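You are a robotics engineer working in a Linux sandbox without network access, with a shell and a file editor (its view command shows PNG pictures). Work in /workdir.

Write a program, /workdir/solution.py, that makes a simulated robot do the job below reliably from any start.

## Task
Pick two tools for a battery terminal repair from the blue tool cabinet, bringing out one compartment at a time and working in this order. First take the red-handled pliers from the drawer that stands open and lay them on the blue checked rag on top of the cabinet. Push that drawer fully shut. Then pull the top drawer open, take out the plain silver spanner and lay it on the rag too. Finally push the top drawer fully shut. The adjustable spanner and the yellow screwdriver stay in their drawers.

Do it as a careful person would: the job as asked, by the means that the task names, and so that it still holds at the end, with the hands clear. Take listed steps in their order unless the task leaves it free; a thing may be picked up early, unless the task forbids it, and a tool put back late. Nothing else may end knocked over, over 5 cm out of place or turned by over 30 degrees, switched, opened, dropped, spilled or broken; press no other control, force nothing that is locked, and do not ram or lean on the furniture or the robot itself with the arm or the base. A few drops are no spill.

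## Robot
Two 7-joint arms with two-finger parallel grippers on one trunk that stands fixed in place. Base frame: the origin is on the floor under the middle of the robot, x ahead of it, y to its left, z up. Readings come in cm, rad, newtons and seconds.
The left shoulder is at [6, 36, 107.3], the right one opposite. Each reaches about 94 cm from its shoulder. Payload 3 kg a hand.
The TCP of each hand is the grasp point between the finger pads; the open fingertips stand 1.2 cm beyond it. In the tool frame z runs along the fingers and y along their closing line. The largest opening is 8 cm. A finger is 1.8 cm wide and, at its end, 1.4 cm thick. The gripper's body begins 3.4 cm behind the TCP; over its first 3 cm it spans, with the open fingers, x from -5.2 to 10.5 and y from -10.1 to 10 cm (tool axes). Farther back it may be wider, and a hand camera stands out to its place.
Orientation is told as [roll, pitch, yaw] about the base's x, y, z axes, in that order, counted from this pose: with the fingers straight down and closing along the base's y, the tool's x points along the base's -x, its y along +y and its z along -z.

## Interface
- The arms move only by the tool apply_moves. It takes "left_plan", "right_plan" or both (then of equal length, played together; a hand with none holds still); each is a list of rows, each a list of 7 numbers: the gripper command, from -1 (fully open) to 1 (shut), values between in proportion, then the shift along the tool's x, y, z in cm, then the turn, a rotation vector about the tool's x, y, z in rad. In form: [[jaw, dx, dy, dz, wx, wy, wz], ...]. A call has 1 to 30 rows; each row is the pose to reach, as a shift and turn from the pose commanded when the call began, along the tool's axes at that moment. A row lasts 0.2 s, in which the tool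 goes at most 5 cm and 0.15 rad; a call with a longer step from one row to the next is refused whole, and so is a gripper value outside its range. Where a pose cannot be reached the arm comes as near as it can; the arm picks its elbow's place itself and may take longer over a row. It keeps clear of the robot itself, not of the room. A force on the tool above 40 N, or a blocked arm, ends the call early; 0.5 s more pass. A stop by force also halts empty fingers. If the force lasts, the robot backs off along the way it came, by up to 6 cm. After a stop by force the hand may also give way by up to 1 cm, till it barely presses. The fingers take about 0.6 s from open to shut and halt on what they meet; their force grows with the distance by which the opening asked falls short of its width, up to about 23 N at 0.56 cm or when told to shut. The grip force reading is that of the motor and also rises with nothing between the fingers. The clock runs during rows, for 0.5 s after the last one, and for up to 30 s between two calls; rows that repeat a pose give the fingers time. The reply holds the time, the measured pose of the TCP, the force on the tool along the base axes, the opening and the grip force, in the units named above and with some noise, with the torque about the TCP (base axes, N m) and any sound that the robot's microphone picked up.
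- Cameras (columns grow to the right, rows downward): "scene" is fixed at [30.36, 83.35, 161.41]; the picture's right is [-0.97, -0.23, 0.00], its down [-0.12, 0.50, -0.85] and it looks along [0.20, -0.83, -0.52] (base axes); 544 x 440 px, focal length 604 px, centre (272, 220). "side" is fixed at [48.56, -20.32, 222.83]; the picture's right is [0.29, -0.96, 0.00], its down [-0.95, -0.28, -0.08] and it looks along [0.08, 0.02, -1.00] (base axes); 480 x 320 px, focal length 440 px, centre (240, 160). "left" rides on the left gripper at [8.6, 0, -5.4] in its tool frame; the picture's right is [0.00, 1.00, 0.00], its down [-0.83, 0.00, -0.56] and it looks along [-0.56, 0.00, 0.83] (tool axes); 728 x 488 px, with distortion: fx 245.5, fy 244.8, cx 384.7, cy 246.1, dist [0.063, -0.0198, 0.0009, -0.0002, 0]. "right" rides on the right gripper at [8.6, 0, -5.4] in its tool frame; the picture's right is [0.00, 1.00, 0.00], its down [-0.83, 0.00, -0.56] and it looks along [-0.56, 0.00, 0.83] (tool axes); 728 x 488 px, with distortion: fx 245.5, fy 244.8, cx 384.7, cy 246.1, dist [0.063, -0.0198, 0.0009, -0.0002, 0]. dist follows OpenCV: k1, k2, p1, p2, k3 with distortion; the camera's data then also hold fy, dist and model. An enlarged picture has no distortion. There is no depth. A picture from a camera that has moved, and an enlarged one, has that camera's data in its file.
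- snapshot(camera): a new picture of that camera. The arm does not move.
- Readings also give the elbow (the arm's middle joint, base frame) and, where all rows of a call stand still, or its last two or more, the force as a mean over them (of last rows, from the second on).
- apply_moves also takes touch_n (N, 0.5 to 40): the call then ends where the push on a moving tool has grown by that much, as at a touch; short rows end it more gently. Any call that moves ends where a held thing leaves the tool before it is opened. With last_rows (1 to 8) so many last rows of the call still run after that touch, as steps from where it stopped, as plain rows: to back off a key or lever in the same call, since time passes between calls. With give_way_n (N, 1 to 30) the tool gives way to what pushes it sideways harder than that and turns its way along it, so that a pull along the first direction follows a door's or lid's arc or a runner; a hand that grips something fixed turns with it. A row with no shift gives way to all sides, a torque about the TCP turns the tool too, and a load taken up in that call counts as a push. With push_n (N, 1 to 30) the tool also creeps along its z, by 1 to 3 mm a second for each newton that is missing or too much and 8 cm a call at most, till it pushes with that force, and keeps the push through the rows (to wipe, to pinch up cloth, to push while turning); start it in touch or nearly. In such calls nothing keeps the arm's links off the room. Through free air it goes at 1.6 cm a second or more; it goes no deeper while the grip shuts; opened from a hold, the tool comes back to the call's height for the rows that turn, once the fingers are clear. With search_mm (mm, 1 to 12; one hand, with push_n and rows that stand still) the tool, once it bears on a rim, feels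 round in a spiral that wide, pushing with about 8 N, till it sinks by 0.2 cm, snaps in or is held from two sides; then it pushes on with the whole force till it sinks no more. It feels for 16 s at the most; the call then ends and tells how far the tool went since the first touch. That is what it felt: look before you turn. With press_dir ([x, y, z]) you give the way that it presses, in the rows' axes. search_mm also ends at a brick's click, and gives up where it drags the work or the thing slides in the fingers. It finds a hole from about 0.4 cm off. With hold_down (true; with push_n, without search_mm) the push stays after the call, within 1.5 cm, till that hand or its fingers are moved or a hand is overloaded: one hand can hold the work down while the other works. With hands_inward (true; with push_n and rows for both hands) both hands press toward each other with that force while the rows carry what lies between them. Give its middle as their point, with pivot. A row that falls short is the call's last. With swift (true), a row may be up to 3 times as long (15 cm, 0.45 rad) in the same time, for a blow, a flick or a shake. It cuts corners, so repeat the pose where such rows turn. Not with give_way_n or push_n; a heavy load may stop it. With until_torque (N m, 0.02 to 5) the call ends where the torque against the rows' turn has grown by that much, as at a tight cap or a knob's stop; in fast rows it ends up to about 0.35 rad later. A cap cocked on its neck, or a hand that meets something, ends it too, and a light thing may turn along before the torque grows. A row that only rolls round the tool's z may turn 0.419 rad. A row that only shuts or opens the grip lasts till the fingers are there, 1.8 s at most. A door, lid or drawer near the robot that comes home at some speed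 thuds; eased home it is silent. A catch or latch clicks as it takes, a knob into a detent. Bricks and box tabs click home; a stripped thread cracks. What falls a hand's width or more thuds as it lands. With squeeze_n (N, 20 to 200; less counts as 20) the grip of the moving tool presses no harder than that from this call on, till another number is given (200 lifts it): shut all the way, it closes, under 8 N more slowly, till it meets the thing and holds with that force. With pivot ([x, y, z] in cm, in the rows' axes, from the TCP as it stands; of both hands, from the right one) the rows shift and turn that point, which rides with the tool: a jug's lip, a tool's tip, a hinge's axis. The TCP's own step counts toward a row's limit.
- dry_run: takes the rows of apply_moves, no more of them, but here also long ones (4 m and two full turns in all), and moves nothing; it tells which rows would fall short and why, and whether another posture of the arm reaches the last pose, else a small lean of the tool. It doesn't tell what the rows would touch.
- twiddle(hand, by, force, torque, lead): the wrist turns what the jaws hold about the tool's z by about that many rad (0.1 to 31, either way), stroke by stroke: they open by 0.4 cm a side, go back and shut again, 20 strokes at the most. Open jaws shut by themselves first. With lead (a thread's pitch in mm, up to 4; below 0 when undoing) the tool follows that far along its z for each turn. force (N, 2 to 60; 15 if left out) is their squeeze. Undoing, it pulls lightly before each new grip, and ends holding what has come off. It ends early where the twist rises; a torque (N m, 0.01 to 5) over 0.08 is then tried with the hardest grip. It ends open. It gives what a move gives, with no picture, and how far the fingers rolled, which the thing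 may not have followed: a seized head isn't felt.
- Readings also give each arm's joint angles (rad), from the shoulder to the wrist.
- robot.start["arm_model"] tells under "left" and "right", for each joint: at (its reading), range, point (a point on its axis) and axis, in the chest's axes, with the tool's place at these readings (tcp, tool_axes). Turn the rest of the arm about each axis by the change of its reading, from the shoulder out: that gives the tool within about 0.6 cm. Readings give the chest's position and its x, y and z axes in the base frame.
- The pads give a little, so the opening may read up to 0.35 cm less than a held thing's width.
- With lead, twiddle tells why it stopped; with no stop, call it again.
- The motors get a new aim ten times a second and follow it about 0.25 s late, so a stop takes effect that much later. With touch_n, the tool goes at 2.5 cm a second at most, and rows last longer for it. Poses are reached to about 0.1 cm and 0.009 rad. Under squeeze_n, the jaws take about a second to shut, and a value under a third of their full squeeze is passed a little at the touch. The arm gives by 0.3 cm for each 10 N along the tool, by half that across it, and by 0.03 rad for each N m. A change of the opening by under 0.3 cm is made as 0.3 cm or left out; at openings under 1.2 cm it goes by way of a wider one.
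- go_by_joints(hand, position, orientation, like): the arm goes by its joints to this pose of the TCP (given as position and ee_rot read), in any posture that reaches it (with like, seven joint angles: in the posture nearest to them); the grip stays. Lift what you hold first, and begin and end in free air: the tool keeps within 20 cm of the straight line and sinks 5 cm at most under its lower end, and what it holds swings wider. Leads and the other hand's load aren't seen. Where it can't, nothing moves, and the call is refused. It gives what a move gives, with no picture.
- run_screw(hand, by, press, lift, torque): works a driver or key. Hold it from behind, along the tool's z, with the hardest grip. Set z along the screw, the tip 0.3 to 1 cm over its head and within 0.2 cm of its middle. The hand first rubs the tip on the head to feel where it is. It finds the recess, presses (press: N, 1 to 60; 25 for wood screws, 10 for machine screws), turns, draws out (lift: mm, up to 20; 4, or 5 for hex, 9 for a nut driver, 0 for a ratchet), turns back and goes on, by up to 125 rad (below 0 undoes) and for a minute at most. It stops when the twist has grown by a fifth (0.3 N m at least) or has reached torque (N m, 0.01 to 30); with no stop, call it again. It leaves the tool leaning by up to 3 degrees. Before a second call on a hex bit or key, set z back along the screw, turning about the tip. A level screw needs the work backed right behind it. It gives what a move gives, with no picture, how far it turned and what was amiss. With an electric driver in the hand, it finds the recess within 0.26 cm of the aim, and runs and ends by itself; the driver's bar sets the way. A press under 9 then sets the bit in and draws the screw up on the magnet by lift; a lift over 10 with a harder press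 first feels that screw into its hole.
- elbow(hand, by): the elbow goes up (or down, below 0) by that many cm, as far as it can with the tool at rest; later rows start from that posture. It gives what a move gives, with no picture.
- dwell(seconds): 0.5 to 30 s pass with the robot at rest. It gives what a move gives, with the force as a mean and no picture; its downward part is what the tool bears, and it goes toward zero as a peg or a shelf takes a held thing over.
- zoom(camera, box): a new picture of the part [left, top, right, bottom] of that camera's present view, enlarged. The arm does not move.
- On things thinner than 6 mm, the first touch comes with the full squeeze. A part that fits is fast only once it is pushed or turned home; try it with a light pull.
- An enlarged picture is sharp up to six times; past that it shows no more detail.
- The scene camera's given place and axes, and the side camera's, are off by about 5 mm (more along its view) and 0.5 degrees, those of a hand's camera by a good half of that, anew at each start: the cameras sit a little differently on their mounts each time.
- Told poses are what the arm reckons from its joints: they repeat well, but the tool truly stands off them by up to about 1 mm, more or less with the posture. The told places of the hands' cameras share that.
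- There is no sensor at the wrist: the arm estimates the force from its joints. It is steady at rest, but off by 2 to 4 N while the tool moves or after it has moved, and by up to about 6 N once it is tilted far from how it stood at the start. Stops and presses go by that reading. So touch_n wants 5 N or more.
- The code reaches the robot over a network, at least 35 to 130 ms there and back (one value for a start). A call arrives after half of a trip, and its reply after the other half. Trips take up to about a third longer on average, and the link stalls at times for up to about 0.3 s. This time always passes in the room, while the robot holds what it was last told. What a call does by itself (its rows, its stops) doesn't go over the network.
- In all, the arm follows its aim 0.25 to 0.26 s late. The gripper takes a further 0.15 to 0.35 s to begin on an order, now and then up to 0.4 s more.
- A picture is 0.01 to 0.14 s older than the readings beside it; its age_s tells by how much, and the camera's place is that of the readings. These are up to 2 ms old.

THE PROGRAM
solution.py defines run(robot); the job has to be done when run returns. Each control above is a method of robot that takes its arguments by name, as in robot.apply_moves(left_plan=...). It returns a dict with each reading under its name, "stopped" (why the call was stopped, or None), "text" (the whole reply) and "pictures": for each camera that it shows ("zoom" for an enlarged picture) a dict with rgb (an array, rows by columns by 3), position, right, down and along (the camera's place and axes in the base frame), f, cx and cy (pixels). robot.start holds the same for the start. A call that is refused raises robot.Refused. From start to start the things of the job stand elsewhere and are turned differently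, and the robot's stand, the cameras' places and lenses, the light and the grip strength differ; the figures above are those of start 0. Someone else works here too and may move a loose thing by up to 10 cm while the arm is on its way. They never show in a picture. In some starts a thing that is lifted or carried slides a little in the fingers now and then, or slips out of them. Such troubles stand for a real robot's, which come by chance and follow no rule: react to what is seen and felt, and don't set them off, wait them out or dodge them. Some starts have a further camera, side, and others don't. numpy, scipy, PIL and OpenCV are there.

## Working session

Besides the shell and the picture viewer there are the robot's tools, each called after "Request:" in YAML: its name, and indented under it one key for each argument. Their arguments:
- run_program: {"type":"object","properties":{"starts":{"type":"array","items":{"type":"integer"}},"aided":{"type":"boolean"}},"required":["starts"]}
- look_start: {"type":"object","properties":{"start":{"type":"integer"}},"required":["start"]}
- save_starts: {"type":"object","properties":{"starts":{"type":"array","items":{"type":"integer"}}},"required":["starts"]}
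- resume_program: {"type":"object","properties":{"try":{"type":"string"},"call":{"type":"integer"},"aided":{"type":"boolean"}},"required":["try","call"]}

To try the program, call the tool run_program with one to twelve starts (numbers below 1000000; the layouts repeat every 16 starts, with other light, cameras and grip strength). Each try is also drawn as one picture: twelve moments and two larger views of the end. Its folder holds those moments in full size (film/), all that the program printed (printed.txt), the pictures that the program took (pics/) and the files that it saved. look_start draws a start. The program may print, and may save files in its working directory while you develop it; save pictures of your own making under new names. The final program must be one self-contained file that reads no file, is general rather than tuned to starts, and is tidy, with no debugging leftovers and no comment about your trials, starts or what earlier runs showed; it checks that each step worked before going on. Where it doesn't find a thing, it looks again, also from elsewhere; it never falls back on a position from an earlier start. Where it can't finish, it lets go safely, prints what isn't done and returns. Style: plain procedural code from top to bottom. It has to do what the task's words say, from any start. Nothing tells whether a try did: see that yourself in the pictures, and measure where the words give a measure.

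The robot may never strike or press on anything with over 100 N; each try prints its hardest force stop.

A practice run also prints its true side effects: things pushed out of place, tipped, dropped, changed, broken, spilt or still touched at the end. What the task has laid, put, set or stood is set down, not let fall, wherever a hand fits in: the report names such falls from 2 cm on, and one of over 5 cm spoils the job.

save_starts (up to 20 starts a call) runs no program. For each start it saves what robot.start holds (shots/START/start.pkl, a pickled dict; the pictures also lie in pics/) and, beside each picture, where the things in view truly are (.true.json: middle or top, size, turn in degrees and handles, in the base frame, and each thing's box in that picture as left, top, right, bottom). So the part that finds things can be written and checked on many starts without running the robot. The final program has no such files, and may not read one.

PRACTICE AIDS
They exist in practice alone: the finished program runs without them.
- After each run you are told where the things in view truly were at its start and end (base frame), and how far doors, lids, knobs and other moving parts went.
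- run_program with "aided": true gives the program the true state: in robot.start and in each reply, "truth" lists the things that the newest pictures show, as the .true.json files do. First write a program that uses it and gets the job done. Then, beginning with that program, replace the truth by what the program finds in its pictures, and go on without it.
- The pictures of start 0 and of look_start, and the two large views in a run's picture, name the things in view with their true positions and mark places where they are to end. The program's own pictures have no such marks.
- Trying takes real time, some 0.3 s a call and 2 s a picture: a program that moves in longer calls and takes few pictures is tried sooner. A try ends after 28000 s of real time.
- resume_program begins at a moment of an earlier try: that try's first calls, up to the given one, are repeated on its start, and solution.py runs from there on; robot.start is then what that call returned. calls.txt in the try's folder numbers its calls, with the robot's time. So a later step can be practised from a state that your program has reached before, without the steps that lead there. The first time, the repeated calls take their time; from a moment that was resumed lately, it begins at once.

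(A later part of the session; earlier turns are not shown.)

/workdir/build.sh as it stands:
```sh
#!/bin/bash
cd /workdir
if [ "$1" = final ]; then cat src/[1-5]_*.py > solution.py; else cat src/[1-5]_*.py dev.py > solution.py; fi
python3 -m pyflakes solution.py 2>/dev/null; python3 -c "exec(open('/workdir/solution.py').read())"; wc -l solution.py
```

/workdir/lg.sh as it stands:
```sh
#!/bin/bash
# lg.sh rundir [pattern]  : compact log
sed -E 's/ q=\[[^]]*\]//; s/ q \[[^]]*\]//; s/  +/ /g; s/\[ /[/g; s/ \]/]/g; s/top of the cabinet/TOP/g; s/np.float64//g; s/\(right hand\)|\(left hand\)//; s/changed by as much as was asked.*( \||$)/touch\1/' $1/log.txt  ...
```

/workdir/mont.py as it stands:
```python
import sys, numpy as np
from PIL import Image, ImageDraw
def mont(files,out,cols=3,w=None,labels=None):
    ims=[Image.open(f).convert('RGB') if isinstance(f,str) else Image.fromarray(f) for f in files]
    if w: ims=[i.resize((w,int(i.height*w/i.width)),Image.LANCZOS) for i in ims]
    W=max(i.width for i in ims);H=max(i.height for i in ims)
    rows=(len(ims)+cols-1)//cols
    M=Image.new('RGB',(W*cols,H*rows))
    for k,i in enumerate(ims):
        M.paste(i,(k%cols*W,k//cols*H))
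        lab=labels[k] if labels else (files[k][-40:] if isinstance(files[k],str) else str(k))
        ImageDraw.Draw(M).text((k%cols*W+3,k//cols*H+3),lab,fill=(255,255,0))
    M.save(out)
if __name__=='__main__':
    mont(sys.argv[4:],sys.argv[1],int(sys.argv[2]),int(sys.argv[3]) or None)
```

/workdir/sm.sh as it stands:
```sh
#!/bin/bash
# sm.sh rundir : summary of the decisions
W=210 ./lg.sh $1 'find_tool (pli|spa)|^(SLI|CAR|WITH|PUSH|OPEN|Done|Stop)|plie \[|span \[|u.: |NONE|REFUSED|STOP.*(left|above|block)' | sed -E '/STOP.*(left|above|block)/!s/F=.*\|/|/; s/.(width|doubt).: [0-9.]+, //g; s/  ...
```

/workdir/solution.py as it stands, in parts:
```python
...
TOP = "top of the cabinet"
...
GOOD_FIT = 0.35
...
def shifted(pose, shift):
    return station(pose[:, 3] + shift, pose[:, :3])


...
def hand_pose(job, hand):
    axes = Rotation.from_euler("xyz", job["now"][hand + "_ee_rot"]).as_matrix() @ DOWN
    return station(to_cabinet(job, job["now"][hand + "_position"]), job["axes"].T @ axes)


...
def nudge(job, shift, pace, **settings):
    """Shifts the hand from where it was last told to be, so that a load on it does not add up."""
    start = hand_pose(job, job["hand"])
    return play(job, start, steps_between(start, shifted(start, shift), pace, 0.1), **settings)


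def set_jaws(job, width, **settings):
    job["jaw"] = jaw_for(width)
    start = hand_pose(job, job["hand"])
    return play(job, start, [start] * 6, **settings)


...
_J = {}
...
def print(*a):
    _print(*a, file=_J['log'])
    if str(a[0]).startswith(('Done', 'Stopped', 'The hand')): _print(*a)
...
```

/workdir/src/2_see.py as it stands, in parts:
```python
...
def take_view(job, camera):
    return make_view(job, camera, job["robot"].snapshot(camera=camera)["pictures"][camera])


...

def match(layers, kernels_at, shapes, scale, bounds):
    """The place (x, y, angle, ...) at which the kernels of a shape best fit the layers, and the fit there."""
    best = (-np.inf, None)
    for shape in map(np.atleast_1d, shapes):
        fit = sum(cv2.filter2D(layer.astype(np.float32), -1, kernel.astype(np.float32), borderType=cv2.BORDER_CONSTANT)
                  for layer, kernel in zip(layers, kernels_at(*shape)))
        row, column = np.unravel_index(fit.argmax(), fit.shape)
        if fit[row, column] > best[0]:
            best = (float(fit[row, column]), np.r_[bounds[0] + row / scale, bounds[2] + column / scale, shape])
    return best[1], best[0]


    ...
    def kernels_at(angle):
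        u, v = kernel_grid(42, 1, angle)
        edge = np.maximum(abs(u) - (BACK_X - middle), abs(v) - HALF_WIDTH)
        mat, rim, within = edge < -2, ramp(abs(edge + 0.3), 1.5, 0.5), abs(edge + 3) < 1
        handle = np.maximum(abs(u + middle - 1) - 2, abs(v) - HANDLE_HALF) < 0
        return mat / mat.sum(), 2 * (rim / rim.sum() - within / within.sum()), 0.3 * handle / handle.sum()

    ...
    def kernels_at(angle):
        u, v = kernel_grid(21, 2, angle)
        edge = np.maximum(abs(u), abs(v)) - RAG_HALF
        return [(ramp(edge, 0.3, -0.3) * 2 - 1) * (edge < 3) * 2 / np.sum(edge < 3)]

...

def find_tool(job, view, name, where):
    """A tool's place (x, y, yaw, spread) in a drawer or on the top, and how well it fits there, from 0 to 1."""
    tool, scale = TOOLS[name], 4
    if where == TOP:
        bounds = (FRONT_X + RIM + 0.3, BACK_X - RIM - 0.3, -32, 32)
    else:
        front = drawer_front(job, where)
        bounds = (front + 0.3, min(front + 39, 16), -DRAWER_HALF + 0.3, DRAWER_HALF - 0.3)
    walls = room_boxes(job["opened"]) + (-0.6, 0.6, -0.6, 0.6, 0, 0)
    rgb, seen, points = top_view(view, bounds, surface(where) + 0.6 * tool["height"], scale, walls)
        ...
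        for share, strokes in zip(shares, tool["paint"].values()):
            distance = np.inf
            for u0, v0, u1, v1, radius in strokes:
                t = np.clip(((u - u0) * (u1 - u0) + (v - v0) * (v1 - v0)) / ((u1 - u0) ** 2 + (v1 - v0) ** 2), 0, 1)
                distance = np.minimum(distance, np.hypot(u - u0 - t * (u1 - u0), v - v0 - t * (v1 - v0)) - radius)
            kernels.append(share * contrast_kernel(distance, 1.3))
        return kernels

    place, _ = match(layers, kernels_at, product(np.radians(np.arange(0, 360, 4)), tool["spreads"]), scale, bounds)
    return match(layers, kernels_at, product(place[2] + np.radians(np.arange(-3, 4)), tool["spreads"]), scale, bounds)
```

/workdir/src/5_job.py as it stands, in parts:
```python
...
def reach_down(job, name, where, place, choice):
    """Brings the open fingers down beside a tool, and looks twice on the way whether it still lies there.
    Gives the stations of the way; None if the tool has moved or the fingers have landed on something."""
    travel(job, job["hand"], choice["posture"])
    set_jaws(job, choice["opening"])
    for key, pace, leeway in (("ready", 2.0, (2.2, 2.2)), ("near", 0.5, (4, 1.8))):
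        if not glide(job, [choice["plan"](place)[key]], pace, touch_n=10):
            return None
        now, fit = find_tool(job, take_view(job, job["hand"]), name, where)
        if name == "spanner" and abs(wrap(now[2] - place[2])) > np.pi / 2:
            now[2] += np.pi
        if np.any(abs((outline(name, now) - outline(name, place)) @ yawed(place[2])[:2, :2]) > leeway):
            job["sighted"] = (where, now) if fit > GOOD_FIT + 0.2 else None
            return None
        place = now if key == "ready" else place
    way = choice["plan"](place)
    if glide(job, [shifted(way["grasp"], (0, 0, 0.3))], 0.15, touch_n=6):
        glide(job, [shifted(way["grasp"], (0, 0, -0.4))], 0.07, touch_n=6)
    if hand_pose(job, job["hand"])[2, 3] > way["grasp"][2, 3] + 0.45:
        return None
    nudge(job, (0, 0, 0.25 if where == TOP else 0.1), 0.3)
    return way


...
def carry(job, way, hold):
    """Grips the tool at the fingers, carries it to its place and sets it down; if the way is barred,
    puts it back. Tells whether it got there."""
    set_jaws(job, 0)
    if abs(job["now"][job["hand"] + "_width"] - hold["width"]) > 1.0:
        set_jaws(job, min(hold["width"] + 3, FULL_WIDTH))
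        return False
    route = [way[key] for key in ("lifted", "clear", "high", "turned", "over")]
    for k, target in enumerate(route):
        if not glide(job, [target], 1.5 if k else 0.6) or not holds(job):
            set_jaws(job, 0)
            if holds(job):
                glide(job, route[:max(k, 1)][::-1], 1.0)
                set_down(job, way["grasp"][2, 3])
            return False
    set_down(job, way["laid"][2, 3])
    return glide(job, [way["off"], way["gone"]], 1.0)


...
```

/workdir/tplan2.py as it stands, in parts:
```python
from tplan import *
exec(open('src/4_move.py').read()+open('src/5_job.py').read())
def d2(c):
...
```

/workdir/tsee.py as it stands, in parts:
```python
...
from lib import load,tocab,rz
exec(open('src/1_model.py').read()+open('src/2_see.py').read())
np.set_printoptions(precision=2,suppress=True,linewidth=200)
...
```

```bash
cd /workdir; W=220 ./lg.sh runs/009_start106 | sed -n '/LAY_ON_RAG ..spanner/,/PUSH_DRAWER/p' | head -60; for k in 100 103 105 108 111; do echo == $k; ./sm.sh runs/009_start$k | cut -c1-190 | grep -v "^ #.*t1[0-9][0-9]$" | head -60; done
```

```text
LAY_ON_RAG ['spanner', [0, 'TOP']]
LOOK [0, 0]
 choose cost 0.0 {} goal at [-12.98 -0. 111.27] z [-0.06 -0. -1.] (0.2s)
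 #62 go t=163 p=[-12.99 -0.08 111.26] F=[0. 1. -0.] w=7.99 g=0 dq=0.02 
 #63 ap6 t=165 p=[-12.99 -0.04 111.27] F=[0. 1. -0.] w=7.99 g=0 
 #64 snapshot {'camera': 'right'}
 measure_drawer (0, None) (0.0s)
 find_tool screwdriver in 0: [-1.42 14.4] y-99 s0.00 fit 0.77 (0.6s)
 find_tool spanner in 0: [-14.42 -13.1] y101 s0.00 fit 0.91 (0.3s)
 choose cost 1.8 {'u': 2.5, 'v': 0.0, 'width': 1.4, 'doubt': 0.3, 'facing': 3.14, 'tilt': 0.58, 'spin': 3.14} goal [22.84 1.07 0.05] at [-15.52 -7.42 101.87] z [0.1 -0.54 -0.84] (1.3s)
REACH_DOWN ['spanner', 0]
 #65 go t=170 p=[-14.47 -3.92 105.8] F=[-1. 1. -1.] w=7.99 g=0 dq=0.01 
 #66 go t=172 p=[-15.59 -7.45 101.86] F=[-3. 2. -0.] w=7.99 g=0 dq=0.03 
 #67 ap6 t=174 p=[-15.54 -7.41 101.9] F=[-2. 1. 0.] w=4.99 g=0 
 #68 ap6 t=178 p=[-15.45 -7.4 92.67] F=[-1. 0. -1.] w=4.99 g=0 {'touch_n': 10} 
 #69 snapshot {'camera': 'right'}
 find_tool spanner in 0: [-14.17 -13.35] y101 s0.00 fit 0.81 (0.4s)
 #70 ap14 t=182 p=[-14.59 -10.87 87.61] F=[-2. 2. 0.] w=4.99 g=0 {'touch_n': 10} 
 #71 snapshot {'camera': 'right'}
 find_tool spanner in 0: [-14.17 -13.35] y100 s0.00 fit 0.56 (0.4s)
 #72 ap15 t=186 p=[-14.66 -10.93 85.64] F=[-2. 1. -0.] w=4.99 g=0 {'touch_n': 6} 
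 #73 ap11 t=189 p=[-14.66 -10.92 85.26] F=[-3. 2. 1.] w=4.99 g=0 {'touch_n': 6} STOP row 10 : touch
 #74 ap1 t=190 p=[-14.63 -10.93 85.38] F=[-2. 2. 0.] w=4.99 g=0 
CARRY []
 #75 ap6 t=192 p=[-14.63 -10.94 85.38] F=[-3. 2. -0.] w=1.32 g=30 
 #76 ap5 t=194 p=[-14.69 -10.87 87.6] F=[-0. 1. -3.] w=1.32 g=30 | span [-14.38 -12.8 86.3] y101 t1
 #77 ap3 t=195 p=[-14.66 -10.86 90.36] F=[-2. 2. -2.] w=1.32 g=30 | span [-14.38 -12.9 89.1] y101 t1
 #78 ap9 t=198 p=[-14.63 -10.94 101.56] F=[-2. 1. -2.] w=1.30 g=30 | span [-14.38 -12.5 99.9] y102 t4
 #79 ap16 t=202 p=[-14.59 -10.95 101.57] F=[-1. 0. -1.] w=1.30 g=30 | span [-12.98 -10.9 99.9] y-177 t4
 #80 ap26 t=207 p=[20.15 1.26 101.59] F=[0. 0. -0.] w=0.00 g=21 STOP row 26 : the held thing left the tool; the commanded pose is no | span [21.13 3.56 96.9] y-172 t1
 #81 ap6 t=209 p=[20.14 1.25 101.58] F=[0. 0. -0.] w=0.00 g=21 | span [21.13 3.56 96.8] y-172 t1
WITHDRAW []
 #82 ap6 t=212 p=[17.94 1.1 104.92] F=[1. 1. -1.] w=0.00 g=20 {'touch_n': 15} 
LOOK [0, 0]
 choose cost 0.0 {} goal at [-24.91 -0. 107.59] z [0.61 0. -0.79] (0.2s)
 #83 go t=214 p=[5.35 6.27 112.29] F=[0. 1. 1.] w=0.00 g=21 dq=0.02 
 #84 go t=216 p=[-10.62 6.55 113.35] F=[1. -0. 0.] w=0.00 g=21 dq=0.07 
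 #85 go t=218 p=[-24.93 -0.04 107.53] F=[1. 0. 1.] w=0.00 g=20 dq=0.02 
 #86 ap6 t=220 p=[-24.92 -0.02 107.53] F=[1. 0. 1.] w=7.99 g=0 
 #87 snapshot {'camera': 'right'}
 measure_drawer (0, 36.85) (0.0s)
 find_tool screwdriver in 0: [-1.25 14.4] y-99 s0.00 fit 0.75 (0.6s)
 find_tool spanner in 0: [0.5 18.15] y-105 s0.00 fit 0.25 (0.3s)
LOOK ['TOP', 0]
 choose cost 0.0 {} goal at [4.69 -0. 117.94] z [0.72 0. -0.69] (0.1s)
 #88 go t=223 p=[-11.27 4.16 113.81] F=[-0. -1. 1.] w=7.99 g=0 dq=0.00 
 #89 go t=225 p=[4.71 0.02 117.95] F=[-0. 1. -0.] w=7.99 g=0 dq=0.01 
 #90 ap6 t=227 p=[4.69 0.03 117.94] F=[-0. 0. -0.] w=7.99 g=0 
 #91 snapshot {'camera': 'right'}
 find_rag (True, array([25.42, -4.3 , 0.05])) (0.1s)
 find_tool pliers in TOP: [23.32 -10.75] y-178 s0.00 fit 0.90 (1.8s)
 find_tool spanner in TOP: [21.32 3.5] y-172 s0.00 fit 0.79 (0.5s)
PUSH_DRAWER [0, 0.0]
LAY_ON_RAG ['spanner', ['TOP']]
LOOK ['TOP', 0]
 choose cost 0.0 {} goal at [4.69 -0. 117.94] z [0.72 0. -0.69] (0.1s)
 #109 ap6 t=274 p=[4.7 -0.01 117.93] F=[2. -0. -1.] w=7.97 g=0 
 #110 snapshot {'camera': 'right'}
 find_rag (True, array([25.42, -4.3 , 0.05])) (0.1s)
 find_tool pliers in TOP: [23.32 -10.75] y-177 s0.00 fit 0.92 (1.8s)
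== 100
 #1 go t=5 p=[-28.76 54.34 124.4] | plie [-19. 3.95 73.7] y-65 t1; sec=30.00; top=0.00
 pliers in 1: [-18.48 4.4] y-64 fit 0.90 
 choose NONE 
PUSH_DRAWER [1, 37.1]
 #11 ap7 t=27 p=[-29.18 3.93 81.69] | plie [-24.2 3.93 73.7] y-65 t1; sec=35.15
 #12 ap8 t=29 p=[-31.12 3.94 81.7] | plie [-26.1 3.93 73.7] y-65 t1; sec=37.08
 pliers in 1: [-25.5 4.4] y-65 fit 0.77 
 choose NONE 
 choose cost 2.2 {'u': 4.8, 'v': 1.95, 'facing': 3.14, 'tilt': 0.2, 'spin': 3.14} goal (6, 3)
 pliers in 1: [-25.25 4.15] y-65 fit 0.84 
 pliers in 1: [-25.25 4.4] y-64 fit 0.73 
SLIDE []
 #27 ap6 t=70 p=[-21.48 0.64 74.25] | plie [-25.3 4.23 73.7] y-53 t1; sec=37.07
WITHDRAW []
 pliers in 1: [-18.5 8.15] y-56 fit 0.94 
 choose cost 1.5 {'u': -1.8, 'v': 0.0, 'facing': 0.0, 'tilt': 0.47, 'spin': 3.14} goal [22.88 -9.41 0.05]
 pliers in 1: [-18.25 7.65] y-57 fit 0.94 
 pliers in 1: [-17. 15.9] y-100 fit 0.26 
WITHDRAW []
 pliers in 1: [-17. 16.15] y-101 fit 0.93 
 choose cost 1.7 {'u': -1.8, 'v': 0.0, 'facing': 0.0, 'tilt': 0.47, 'spin': 3.14} goal [22.88 -9.41 0.05]
 pliers in 1: [-17. 15.9] y-100 fit 0.94 
 pliers in 1: [-17. 15.9] y-101 fit 0.87 
CARRY []
 #60 ap5 t=175 p=[-16.66 17.64 76.82] F=[2. -0. -3.] w=4.19 g=0 STOP row 5 : the held thing left the tool; the commanded pose is now | plie [-17.63 16.15 73.7] y-101 t1
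WITHDRAW []
 pliers in 1: [-17. 16.15] y-101 fit 0.93 
 choose cost 1.6 {'u': -1.8, 'v': 0.0, 'facing': 0.0, 'tilt': 0.47, 'spin': 3.14} goal [22.88 -9.41 0.05]
 pliers in 1: [-17. 15.9] y-101 fit 0.94 
 pliers in 1: [-17. 15.9] y-101 fit 0.85 
CARRY []
WITHDRAW []
 pliers in 1: [-9.5 17.4] y-122 s0.24 fit 0.74 
 choose cost 1.6 {'u': 0.3, 'v': 0.0, 'facing': 3.14, 'tilt': 0.47, 'spin': 3.14} goal [23.04 -12.41 0.05]
 pliers in 1: [-9.25 17.4] y-122 s0.24 fit 0.70 
 pliers in 1: [-9.25 17.65] y-123 s0.24 fit 0.61 
CARRY []
 #100 ap6 t=288 p=[-9.49 17.15 74.39] | plie [-9.13 16.17 73.7] y-121 t179; sec=37.06
 pliersT 0.91 ;PUSH_DRAWER [1, 0.0]
OPEN_TOP_DRAWER []
 #145 snapshot {'camera': 'right'} | span [-10.33 -22.53 84.1] y-167 t1
 spanner in 0: [-10.32 -22.1] y-168 fit 0.87 
 choose NONE 
 choose cost 1.5 {'u': 0.0, 'v': 2.1, 'facing': 1.57, 'tilt': 0.35, 'spin': 3.14} goal [-2.08 9.78]
 spanner in 0: [-10.07 -22.6] y-166 fit 0.84 
 spanner in 0: [-7.82 -22.1] y-167 fit 0.43 
SLIDE []
WITHDRAW []
 spanner in 0: [-12. -13.6] y-167 fit 0.88 
 choose cost 1.9 {'u': -2.0, 'v': 0.0, 'facing': 0.0, 'tilt': 0.47, 'spin': 3.14} goal [23.07 -3.42 0.05]
 spanner in 0: [-12.5 -13.6] y-166 fit 0.87 
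 spanner in 0: [-12.5 -13.6] y-166 fit 0.69 
CARRY []
 #184 ap9 t=491 p=[-14.42 -12.99 101.58] F=[-1. 0. -4.] w=0.00 g=31 ['heard: thud'] STOP row 9 : the held thing left the tool; the commanded pose is now | span [-16.55 -13.55 84.1] y-165 t1
WITHDRAW []
 spanner in 0: [-16.25 -13.1] y-165 fit 0.87 
 choose cost 1.8 {'u': -2.0, 'v': 0.0, 'facing': 0.0, 'tilt': 0.58, 'spin': 3.14} goal [22.91 -0.43 0.05]
 spanner in 0: [-16.5 -13.35] y-165 fit 0.87 
 spanner in 0: [-16.5 -13.35] y-165 fit 0.65 
CARRY []
== 103
 #1 go t=4 p=[-28.8 54.58 124.38] | plie [0.42 11.04 73.7] y-48 t1; sec=30.00; top=0.00
 pliers in 1: [0.72 11.65] y-46 fit 0.75 
 choose cost 4.9 {'u': -6.5, 'v': 0.0, 'facing': 0.0, 'tilt': 0.58, 'spin': 3.14} goal [25.18 -9.29 0.05]
PUSH_DRAWER [1, 37.1]
 #11 ap7 t=28 p=[-29.06 4.01 81.68] | plie [-4.58 11.03 73.7] y-48 t1; sec=35.03
 #12 ap8 t=30 p=[-31.09 3.98 81.67] | plie [-6.68 11.02 73.7] y-48 t1; sec=37.08
 pliers in 1: [-6.25 11.65] y-47 fit 0.86 
 choose cost 1.2 {'u': -1.8, 'v': 0.0, 'facing': 0.0, 'tilt': 0.58, 'spin': 3.14} goal [25.18 -9.29 0.05]
 pliers in 1: [-6.25 11.4] y-48 fit 0.92 
 pliers in 1: [-6. 11.15] y-48 fit 0.84 
CARRY []
 #29 ap5 t=75 p=[-7.47 12.74 76.85] F=[-2. -0. 2.] w=3.15 g=0 STOP row 5 : the held thing left the tool; the commanded pose is now | plie [-6.88 11.52 73.7] y-51 t1
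WITHDRAW []
 pliers in 1: [-6.08 11.9] y-50 fit 0.85 
 choose cost 1.2 {'u': -1.8, 'v': 0.0, 'facing': 0.0, 'tilt': 0.58, 'spin': 3.14} goal [25.18 -9.29 0.05]
 pliers in 1: [-6.33 11.9] y-51 fit 0.95 
 pliers in 1: [-6.33 11.9] y-51 fit 0.85 
CARRY []
 pliersT 0.91 ;PUSH_DRAWER [1, 0.0]
OPEN_TOP_DRAWER []
 #90 snapshot {'camera': 'right'} | span [-25.75 -6.61 84.1] y99 t1
 spanner in 0: [-25.96 -6.6] y98 fit 0.71 
 choose NONE 
 choose cost 1.6 {'u': 0.0, 'v': 2.1, 'facing': 1.57, 'tilt': 0.43, 'spin': 0.0} goal [9.9 1.39]
 spanner in 0: [-25.21 -7.35] y-84 fit 0.67 
 spanner in 0: [-28.46 1.9] y91 fit 0.42 
WITHDRAW []
 spanner in 0: [-25.58 -7.1] y98 fit 0.90 
 choose NONE 
 choose cost 1.7 {'u': 0.0, 'v': 2.1, 'facing': 1.57, 'tilt': 0.43, 'spin': 0.0} goal [9.9 1.39]
 spanner in 0: [-25.33 -7.1] y-84 fit 0.64 
 spanner in 0: [-25.08 -8.6] y-84 fit 0.43 
SLIDE []
WITHDRAW []
 spanner in 0: [-16.29 -5.6] y97 fit 0.87 
 choose cost 2.1 {'u': 2.5, 'v': 0.0, 'facing': 3.14, 'tilt': 0.58, 'spin': 3.14} goal [22.91 -0.43 0.05]
 spanner in 0: [-16.54 -5.6] y96 fit 0.78 
 spanner in 0: [-16.29 -6.1] y96 fit 0.57 
CARRY []
 pliersT 0.91 ; spannerT 0.78 ;PUSH_DRAWER [0, 0.0]
 spannerT 0.79 ; pliersT 0.92 ; pliersT 0.93 ; spannerT 0.79 ;Done: the pliers and the spanner lie on the rag and both drawers are shut.
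== 105
 #1 go t=5 p=[-5.16 42.94 126.97] | plie [-17.74 13.78 73.7] y123 t1; sec=30.00; top=0.00
 pliers in 1: [-18.83 13.15] y122 fit 0.91 
 choose cost 4.3 {'u': -6.5, 'v': 0.0, 'facing': 0.0, 'tilt': 0.18, 'spin': 0.0} goal [25.18 -9.29 0.05]
PUSH_DRAWER [1, 37.1]
 #9 ap6 t=26 p=[-23.86 3.94 81.67] | plie [-17.84 13.78 73.7] y123 t1; sec=30.07
 #10 ap7 t=28 p=[-29.16 3.92 81.64] | plie [-23.14 13.79 73.7] y123 t1; sec=35.37
 #11 ap8 t=30 p=[-31.16 4.08 81.72] | plie [-25.14 13.79 73.7] y123 t1; sec=37.38
 pliers in 1: [-26. 13.15] y122 fit 0.75 
 choose cost 4.3 {'u': -6.5, 'v': 0.0, 'facing': 0.0, 'tilt': 0.18, 'spin': 0.0} goal [25.18 -9.29 0.05]
 choose cost 2.9 {'u': -6.5, 'v': -0.5, 'facing': 0.0, 'tilt': 0.2, 'spin': 3.14} goal (6, 0)
 pliers in 1: [-26. 13.4] y123 fit 0.78 
 pliers in 1: [-26. 13.4] y123 fit 0.74 
SLIDE []
WITHDRAW []
 pliers in 1: [-20.25 13.4] y124 fit 0.92 
 choose cost 0.3 {'u': 0.3, 'v': 0.0, 'facing': 3.14, 'tilt': 0.2, 'spin': 3.14} goal [25.18 -9.29 0.05]
 pliers in 1: [-19.5 13.65] y124 fit 0.93 
 pliers in 1: [-19.75 13.9] y125 fit 0.91 
CARRY []
 pliersT 0.89 ;PUSH_DRAWER [1, 0.0]
OPEN_TOP_DRAWER []
 #93 snapshot {'camera': 'right'} | span [-23.28 -11.71 84.1] y-123 t1
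 spanner in 0: [-23.69 -11.85] y-124 fit 0.82 
 choose cost 2.4 {'u': -4.2, 'v': 0.0, 'facing': 0.0, 'tilt': 0.2, 'spin': 3.14} goal [25.71 0.19 0.05]
 choose cost 1.1 {'u': -2.0, 'v': 0.0, 'facing': 0.0, 'tilt': 0.47, 'spin': 3.14} goal (6, 0)
 spanner in 0: [-23.19 -11.85] y-123 fit 0.88 
 spanner in 0: [-23.19 -11.85] y-123 fit 0.86 
SLIDE []
WITHDRAW []
 spanner in 0: [-17.44 -11.85] y-124 fit 0.90 
 choose cost 0.7 {'u': -2.0, 'v': 0.0, 'facing': 0.0, 'tilt': 0.2, 'spin': 3.14} goal [25.71 0.19 0.05]
 spanner in 0: [-16.94 -11.85] y-124 fit 0.89 
 spanner in 0: [-16.69 -11.6] y-124 fit 0.87 
CARRY []
 pliersT 0.90 ; spannerT 0.78 ;PUSH_DRAWER [0, 0.0]
 spannerT 0.79 ; pliersT 0.89 ; pliersT 0.89 ; spannerT 0.79 ;Done: the pliers and the spanner lie on the rag and both drawers are shut.
== 108
 #1 go t=5 p=[-20.32 59.8 124.4] | plie [-2.3 4.52 73.7] y15 t1; sec=30.00; top=0.00
 pliers in 1: [-2.91 5.15] y15 fit 0.87 
 choose cost 0.9 {'u': 0.3, 'v': 0.0, 'facing': 0.0, 'tilt': 0.33, 'spin': 0.0} goal [22.88 -9.41 0.05]
 pliers in 1: [-2.41 5.15] y15 fit 0.84 
 pliers in 1: [-2.16 5.15] y15 fit 0.75 
CARRY []
 #17 ap16 t=48 p=[-11.03 5.15 91.32] F=[-0. 0. -2.] w=3.81 g=0 ['heard: thud'] STOP row 9 : the held thing left the tool; the commanded pose is now | plie [-11.88 11.64 73.8] y-3 t179; sec=3
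WITHDRAW []
 pliers in 1: [-11.75 10.15] y7 s0.12 fit 0.80 
 choose cost 0.3 {'u': 0.3, 'v': 0.0, 'facing': 0.0, 'tilt': 0.18, 'spin': 0.0} goal [25.18 -9.29 0.05]
 pliers in 1: [-11.75 10.15] y7 s0.12 fit 0.75 
 pliers in 1: [-11.5 10.15] y6 s0.12 fit 0.72 
CARRY []
 #35 ap16 t=97 p=[-11.43 10.23 90.13] F=[-0. 0. -1.] w=0.71 g=0 ['heard: thud'] STOP row 8 : the held thing left the tool; the commanded pose is now | plie [-12.3 3.34 73.7] y-1 t1
WITHDRAW []
 pliers in 1: [-12.44 4.15] y-2 fit 0.91 
 choose cost 0.4 {'u': 0.3, 'v': 0.0, 'facing': 0.0, 'tilt': 0.2, 'spin': 3.14} goal [25.18 -9.29 0.05]
 pliers in 1: [-11.94 4.65] y-2 fit 0.87 
 pliers in 1: [-11.94 4.4] y-3 fit 0.84 
CARRY []
 #58 ap28 t=160 p=[25.45 -9.27 101.43] | plie [24.87 -10.14 100.6] y3 t4
 pliersT 0.91 ;PUSH_DRAWER [1, 0.0]
OPEN_TOP_DRAWER []
 #97 snapshot {'camera': 'right'} | span [-4.15 -15.97 84.1] y92 t1
 spanner in 0: [-4.35 -16.1] y93 fit 0.92 
 choose NONE 
 choose cost 2.7 {'u': 0.0, 'v': -2.1, 'facing': 4.71, 'tilt': 0.18, 'spin': 0.0} goal [-6.99 -0.37]
 spanner in 0: [-4.35 -16.35] y93 fit 0.82 
 spanner in 0: [-4.35 -16.6] y93 fit 0.80 
SLIDE []
WITHDRAW []
 spanner in 0: [-11.1 -16.6] y95 fit 0.91 
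 choose cost 0.7 {'u': 2.5, 'v': 0.0, 'facing': 3.14, 'tilt': 0.2, 'spin': 3.14} goal [25.71 0.19 0.05]
 spanner in 0: [-10.6 -16.6] y95 fit 0.87 
 spanner in 0: [-10.6 -16.6] y95 fit 0.66 
CARRY []
 #140 ap26 t=345 p=[-5.33 -11.77 101.37] F=[-1. -1. 0.] w=0.00 g=22 ['heard: thud'] STOP row 5 : the held thing left the tool; the commanded pose is now | span [-4.85 -16.07 84.1] y-180 t1
WITHDRAW []
 spanner in 0: [-4.27 -15.6] y-179 fit 0.73 
 choose cost 0.8 {'u': 0.3, 'v': 0.0, 'facing': 3.14, 'tilt': 0.33, 'spin': 0.0} goal [25.71 0.19 0.05]
 spanner in 0: [-4.77 -16.1] y-179 fit 0.63 
 spanner in 0: [-4.77 -16.1] y-179 fit 0.50 
CARRY []
 #165 ap9 t=393 p=[-7.94 -16.08 101.55] F=[-0. -1. -1.] w=0.00 g=24 STOP row 9 : the held thing left the tool; the commanded pose is now | span [-7.65 -16.17 84.1] y-178 t1
WITHDRAW []
 spanner in 0: [-7.77 -16.1] y-178 fit 0.88 
 choose cost 1.5 {'u': 0.3, 'v': 0.0, 'facing': 3.14, 'tilt': 0.18, 'spin': 0.0} goal [23.41 0.07 0.05]
 spanner in 0: [-7.77 -16.35] y-178 fit 0.72 
 spanner in 0: [-7.77 -16.35] y-178 fit 0.60 
CARRY []
 pliersT 0.92 ; spannerT 0.83 ;PUSH_DRAWER [0, 0.0]
 spannerT 0.83 ; pliersT 0.92 ; pliersT 0.92 ; spannerT 0.83 ;Done: the pliers and the spanner lie on the rag and both drawers are shut.
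== 111
 #1 go t=5 p=[-20.49 59.67 124.37] | plie [-0.74 19.55 73.7] y-30 t1; sec=30.00; top=0.00
 pliers in 1: [-0.35 20.15] y-28 fit 0.75 
 choose NONE 
PUSH_DRAWER [1, 37.1]
 #9 ap7 t=25 p=[-29.02 3.97 81.72] | plie [-5.64 19.58 73.7] y-30 t1; sec=34.85
 #10 ap9 t=27 p=[-31.11 3.96 81.68] | plie [-7.64 19.59 73.7] y-30 t1; sec=36.93
 pliers in 1: [-7.25 20.15] y-28 fit 0.81 
 choose NONE 
 choose cost 1.0 {'u': 0.3, 'v': -0.85, 'facing': 0.0, 'tilt': 0.0, 'spin': 0.0} goal (-10, -6)
 pliers in 1: [-7.25 20.15] y-30 fit 0.85 
 pliers in 1: [-7.25 20.15] y-30 fit 0.76 
SLIDE []
WITHDRAW []
 pliers in 1: [-17.75 13.4] y-32 fit 0.91 
 choose cost 0.3 {'u': 0.3, 'v': 0.0, 'facing': 0.0, 'tilt': 0.18, 'spin': 0.0} goal [25.18 -9.29 0.05]
 pliers in 1: [-17.75 13.4] y-33 fit 0.92 
 pliers in 1: [-17.25 13.15] y-32 fit 0.88 
CARRY []
 pliersT 0.92 ;PUSH_DRAWER [1, 0.0]
OPEN_TOP_DRAWER []
 #91 snapshot {'camera': 'right'} | span [-0.64 -22.55 84.1] y151 t1
 spanner in 0: [-0.32 -22.35] y152 fit 0.62 
 choose cost 5.1 {'u': 7.2, 'v': 0.0, 'facing': 3.14, 'tilt': 0.0, 'spin': 0.0} goal [24.21 -0.31 0.05]
 choose cost 2.2 {'u': 7.2, 'v': 0.0, 'facing': 3.14, 'tilt': 0.0, 'spin': 0.0} goal (-10, 10)
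 spanner in 0: [-0.32 -22.6] y151 fit 0.65 
 spanner in 0: [-0.57 -22.6] y151 fit 0.72 
SLIDE []
WITHDRAW []
 spanner in 0: [-10.32 -12.35] y151 fit 0.90 
 choose cost 0.6 {'u': 0.3, 'v': 0.0, 'facing': 3.14, 'tilt': 0.33, 'spin': 0.0} goal [24.21 -0.31 0.05]
 spanner in 0: [-10.32 -12.6] y151 fit 0.80 
 spanner in 0: [-10.07 -12.85] y151 fit 0.61 
CARRY []
 pliersT 0.92 ; spannerT 0.80 ;PUSH_DRAWER [0, 0.0]
 spannerT 0.80 ; pliersT 0.92 ; pliersT 0.92 ; spannerT 0.80 ;Done: the pliers and the spanner lie on the rag and both drawers are shut.
```

```bash
cd /workdir && W=200 ./lg.sh runs/009_start100 | sed -n '/#7[0-9] /,/#8[5] /p' | head -32; echo; W=200 ./lg.sh runs/009_start108 | grep -E "#(13[4-9]|14[01]|16[1-5]) "; echo; for d in runs/009_*; do grep -h "held thing" $d/log.txt | sed -E 's/F=.*w=/w=/; s/q=\[[^]]*\]//; s/\(right hand\)|\(left hand\)//; s/: the held.*\|/|/' | cut -c1-150; done; grep -c . runs/009_start103/calls.txt; grep -n "snapshot" runs/009_start103/log.txt | cut -c1-22 | tr '\n' ';'; ls runs/009_start103/pics | grep png | tr '\n' ' '
```

```text
 #70 ap11 t=214 p=[-16.08 20.55 82.2] F=[-2. 0. -2.] w=7.97 g=0 {'touch_n': 10} 
 #71 snapshot {'camera': 'right'}
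 find_tool pliers in 1: [-17. 15.9] y-101 s0.00 fit 0.94 (1.5s)
 #72 ap14 t=219 p=[-16.58 17.68 76.82] F=[-0. 0. -1.] w=7.97 g=0 {'touch_n': 10} 
 #73 snapshot {'camera': 'right'}
 find_tool pliers in 1: [-17. 15.9] y-101 s0.00 fit 0.85 (1.5s)
 #74 ap15 t=224 p=[-16.7 17.64 74.81] F=[1. -0. -2.] w=7.97 g=0 {'touch_n': 6} 
 #75 ap11 t=227 p=[-16.65 17.7 74.37] F=[-1. 0. -2.] w=7.97 g=0 {'touch_n': 6} STOP row 11 : touch
 #76 ap1 t=228 p=[-16.65 17.7 74.49] F=[0. 1. -2.] w=7.97 g=0 
CARRY []
 #77 ap6 t=230 p=[-16.66 17.7 74.48] F=[-0. 1. -2.] w=5.18 g=42 | plie [-17.73 16.15 73.7] y-101 t1
 #78 ap5 t=231 p=[-16.65 17.61 76.8] F=[-0. 0. -4.] w=5.18 g=42 | plie [-17.73 16.05 76.] y-101 t1
 #79 ap3 t=232 p=[-16.62 17.75 79.52] F=[2. -0. -6.] w=5.18 g=42 | plie [-17.73 16.15 78.7] y-101 t1
 #80 ap16 t=235 p=[-16.67 17.64 92.12] F=[2. -0. -2.] w=0.99 g=0 ['heard: thud'] STOP row 9 : the held thing left the tool; the commanded pose is now | plie [-8.43 16.07 73.7] y-133 t179
 #81 ap6 t=236 p=[-16.67 17.64 92.12] F=[2. 0. -1.] w=0.00 g=32 
WITHDRAW []
 #82 ap9 t=242 p=[-16.34 19.42 103.94] F=[1. 1. -3.] w=0.00 g=32 {'touch_n': 15} 
LOOK [1, 0]
 choose cost 0.0 {} goal at [-12.98 -0. 100.47] z [-0.06 -0. -1.] (0.2s)
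 #83 go t=244 p=[-13.13 11.4 102.48] F=[1. -0. -0.] w=0.00 g=33 dq=0.03 
 #84 go t=246 p=[-13. -0.04 100.47] F=[1. 1. -0.] w=0.00 g=33 dq=0.03 
 #85 ap6 t=248 p=[-13.01 -0.03 100.46] F=[1. 1. -0.] w=8.00 g=0 

 #134 ap1 t=332 p=[-10.77 -14.09 85.26] F=[1. -2. 1.] w=5.00 g=0 
 #135 ap6 t=335 p=[-10.77 -14.09 85.25] F=[1. -2. 0.] w=1.33 g=31 | span [-10.75 -16.26 84.1] y96 t1
 #136 ap5 t=336 p=[-10.86 -14.1 87.56] F=[-1. -1. -1.] w=1.33 g=31 | span [-10.85 -16.26 86.4] y95 t1
 #137 ap3 t=337 p=[-10.84 -14.11 90.19] F=[-1. -0. -1.] w=1.33 g=30 | span [-10.75 -16.26 89.] y96 t1
 #138 ap9 t=340 p=[-10.75 -14.18 101.42] F=[1. -1. -0.] w=1.33 g=31 | span [-10.65 -16.26 100.2] y96 t1
 #139 ap17 t=344 p=[-10.77 -14.1 101.36] F=[-1. -1. -0.] w=1.33 g=30 | span [-8.74 -14.16 100.2] y-176 t1
 #140 ap26 t=345 p=[-5.33 -11.77 101.37] F=[-1. -1. 0.] w=0.00 g=22 ['heard: thud'] STOP row 5 : the held thing left the tool; the commanded pose is now | span [-4.85 -16.07 84.1] y-180 t1
 #141 ap6 t=347 p=[-5.33 -11.77 101.37] F=[-1. -1. 0.] w=0.00 g=23 
 #161 ap1 t=385 p=[-5.05 -16.08 85.32] F=[1. -1. 1.] w=5.00 g=0 
 #162 ap6 t=387 p=[-5.05 -16.07 85.31] F=[1. -1. 2.] w=1.26 g=31 | span [-4.85 -16.17 84.1] y-179 t1
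 #163 ap5 t=389 p=[-5.05 -16.14 87.57] F=[-2. -1. -1.] w=1.26 g=31 | span [-4.85 -16.27 86.3] y-179 t1
 #164 ap4 t=390 p=[-7.98 -16.15 90.26] F=[1. -1. -0.] w=1.26 g=31 | span [-7.75 -16.27 89.] y-179 t1
 #165 ap9 t=393 p=[-7.94 -16.08 101.55] F=[-0. -1. -1.] w=0.00 g=24 STOP row 9 : the held thing left the tool; the commanded pose is now | span [-7.65 -16.17 84.1] y-178 t1

  #60 ap5 t=175 p=[-16.66  17.64  76.82] w=4.19 g=0    STOP row 5 | plie [-17.63  16.15  73.7 ] y-101 t1
  #80 ap16 t=235 p=[-16.67  17.64  92.12] w=0.99 g=0   ['heard: thud'] STOP row 9 | plie [-8.43 16.07 73.7 ] y-133 t179
  #184 ap9 t=491 p=[-14.42 -12.99 101.58] w=0.00 g=31   ['heard: thud'] STOP row 9 | span [-16.55 -13.55  84.1 ] y-165 t1
  #29 ap5 t=75 p=[-7.47 12.74 76.85] w=3.15 g=0    STOP row 5 | plie [-6.88 11.52 73.7 ] y-51 t1
  #80 ap26 t=207 p=[ 20.15   1.26 101.59] w=0.00 g=21    STOP row 26 | span [21.13  3.56 96.9 ] y-172 t1
  #80 ap9 t=201 p=[-9.08 -5.37 97.04] w=0.00 g=29   ['heard: thud'] STOP row 5 | span [-9.27 -7.34 84.1 ] y91 t1
  #17 ap16 t=48 p=[-11.03   5.15  91.32] w=3.81 g=0   ['heard: thud'] STOP row 9 | plie [-11.88  11.64  73.8 ] y-3 t179; sec=30.01
  #35 ap16 t=97 p=[-11.43  10.23  90.13] w=0.71 g=0   ['heard: thud'] STOP row 8 | plie [-12.3    3.34  73.7 ] y-1 t1
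  #140 ap26 t=345 p=[ -5.33 -11.77 101.37] w=0.00 g=22   ['heard: thud'] STOP row 5 | span [ -4.85 -16.07  84.1 ] y-180 t1
  #165 ap9 t=393 p=[ -7.94 -16.08 101.55] w=0.00 g=24    STOP row 9 | span [ -7.65 -16.17  84.1 ] y-178 t1
171
14:  #6 snapshot {'cam;32:  #16 snapshot {'ca;43:  #22 snapshot {'ca;46:  #24 snapshot {'ca;62:  #35 snapshot {'ca;72:  #40 snapshot {'ca;75:  #42 snapshot {'ca;96:  #58 snapshot {'ca;117:  #73 snapshot {'c;139:  #90 snapshot {'c;145:  #93 snapshot {'c;152:  #96 snapshot {'c;166:  #104 snapshot {';169:  #106 snapshot {';178:  #111 snapshot {';189:  #116 snapshot {';192:  #118 snapshot {';208:  #129 snapshot {';219:  #135 snapshot {';222:  #137 snapshot {';243:  #153 snapshot {';262:  #165 snapshot {';270:  #169 snapshot {';278:  #171 snapshot {';000_left.png 000_right.png 000_scene.png 000_side.png 007_right.png 022_right.png 030_right.png 033_right.png 048_right.png 055_right.png 057_right.png 078_right.png 097_right.png 117_right.png 120_right.png 123_right.png 132_right.png 135_right.png 140_right.png 146_right.png 148_right.png 161_right.png 168_right.png 170_right.png 188_right.png 201_right.png 206_right.png 208_right.png 
```

```bash
cd /workdir && cp -r runs/009_start103 runs/009_start100 runs/009_start106 keep/ && cd runs/009_start103/pics && python3 /workdir/mont.py /workdir/tmp/m.png 2 728 123_right.png 132_right.png 135_right.png 140_right.png
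```

```text
(no output)
```

View /workdir/tmp/m.png

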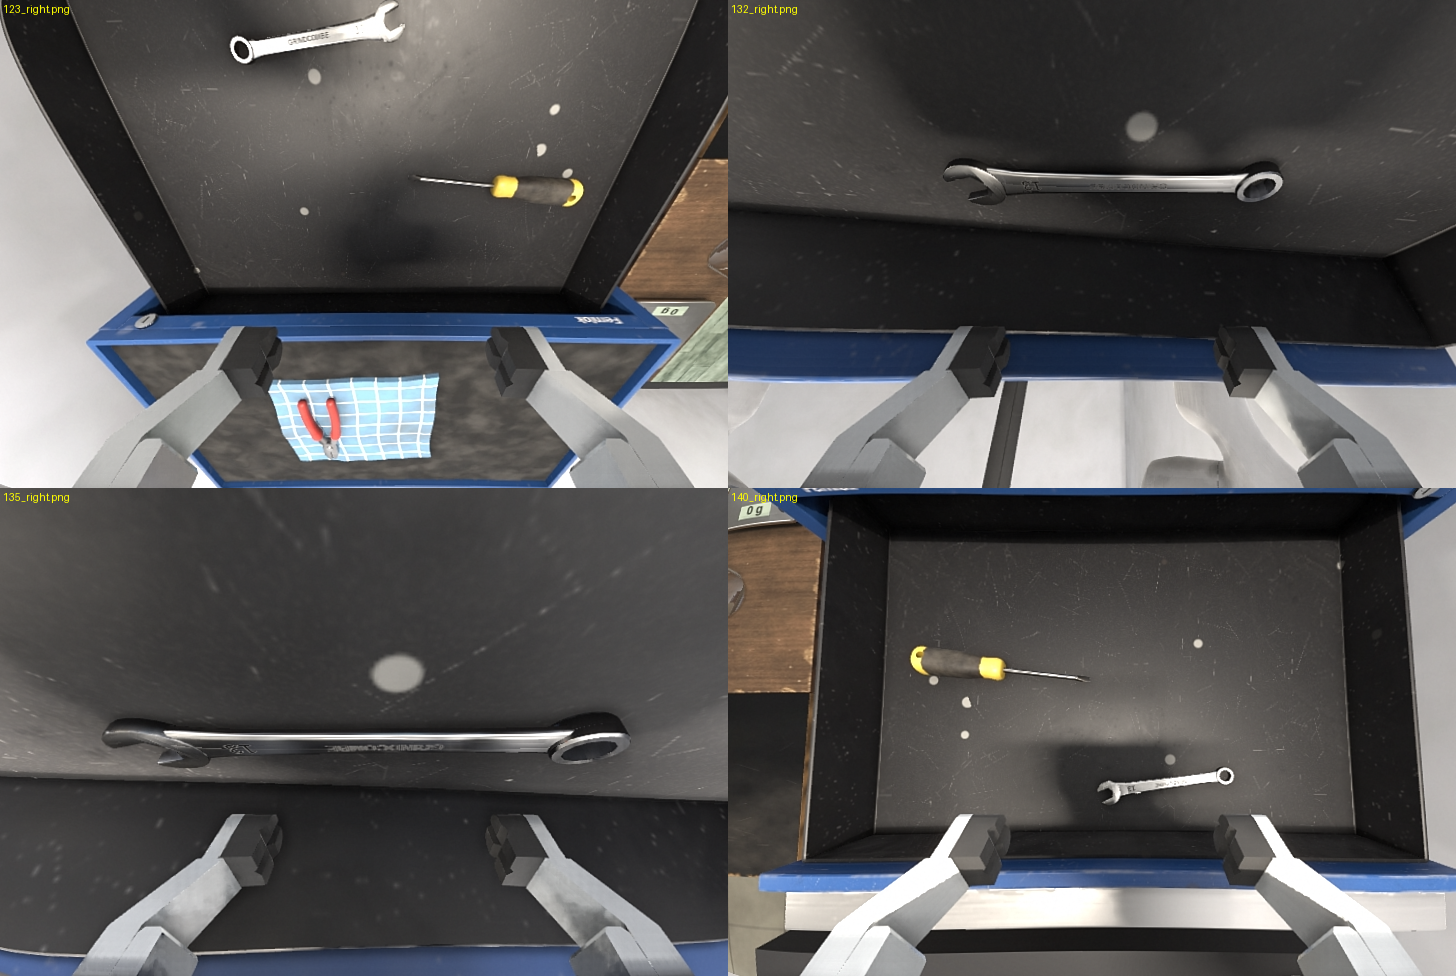

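```bash
cd /workdir && python3 - <<'E'
def sub(f,a,b,n=1):
    s=open(f).read(); assert s.count(a)>=1,(f,a); open(f,'w').write(s.replace(a,b))
sub('src/2_see.py','''def match(layers, kernels_at, shapes, scale, bounds):''','''def match(layers, kernels_at, shapes, scale, bounds, favour=0):''')
sub('src/2_see.py','''                  for layer, kernel in zip(layers, kernels_at(*shape)))
''','''                  for layer, kernel in zip(layers, kernels_at(*shape))) + favour
''')
sub('src/2_see.py','''def find_tool(job, view, name, where):
    """A tool's place (x, y, yaw, spread) in a drawer or on the top, and how well it fits there, from 0 to 1."""''','''def find_tool(job, view, name, where, expected=None):
    """A tool's place (x, y, yaw, spread) in a drawer or on the top, and how well it fits there, from 0 to 1.
    A place far from the expected one has to fit clearly better."""''')
sub('src/2_see.py','''    place, _ = match(layers, kernels_at, product(np.radians(np.arange(0, 360, 4)), tool["spreads"]), scale, bounds)
    return match(layers, kernels_at, product(place[2] + np.radians(np.arange(-3, 4)), tool["spreads"]), scale, bounds)''','''    favour = 0 if expected is None else -0.15 * (np.linalg.norm(points[..., :2] - expected[:2], axis=-1) > 2.5)
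    angles = np.radians(np.arange(0, 360, 4))
    for _ in range(2):
        place, fit = match(layers, kernels_at, product(angles, tool["spreads"]), scale, bounds, favour)
        angles = place[2] + np.radians(np.arange(-3, 4))
    return place, fit''')
sub('src/5_job.py','find_tool(job, take_view(job, job["hand"]), name, where)','find_tool(job, take_view(job, job["hand"]), name, where, place)')
sub('src/5_job.py','if fit > GOOD_FIT + 0.2 else None','if fit > GOOD_FIT + 0.1 else None')
sub('src/5_job.py','(0, 0, -0.4))], 0.07','(0, 0, -1.0))], 0.07')
sub('src/5_job.py','nudge(job, (0, 0, 0.25 if where == TOP else 0.1), 0.3)','nudge(job, (0, 0, 0.2 if where == TOP else 0.04), 0.3)')
sub('src/5_job.py','1.5 if k else 0.6','2.0 if k else 0.6')
E
cat > devdrop.py <<'E'

# ---- test hook: lets the tool fall once near the cabinet's front rim
_carry, _glide, _run2 = carry, glide, run
def carry(job, way, hold):
    name = "spanner" if job["laid"] else "pliers"
    _J["drop"] = way["over"] if _J["left"].get(name) and way["grasp"][2, 3] < 90 else None
    _J["name"] = name
    return _carry(job, way, hold)
def glide(job, stations, pace=2.0, **s):
    if _J.get("drop") is not None and stations[0] is _J["drop"]:
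        _J["drop"] = None; _J["left"][_J["name"]] -= 1
        x = _J["rng"].uniform(*DROP_RANGE); here = hand_pose(job, job["hand"]); print("DROP at", round(x, 1))
        part = (x - here[0, 3]) / (stations[0][0, 3] - here[0, 3])
        _glide(job, [shifted(here, part * (stations[0][:, 3] - here[:, 3]))], pace)
        set_jaws(job, 8)
        return False
    return _glide(job, stations, pace, **s)
DROP_RANGE = (1, 13)
def run(robot):
    _J["rng"] = np.random.default_rng(int(np.asarray(robot.start["pictures"]["scene"]["rgb"], np.int64).sum()))
    _J["left"] = dict(pliers=1, spanner=1)
    _run2(robot)
E
./build.sh && cat devdrop.py >> solution.py
```

```text
1248 solution.py
```

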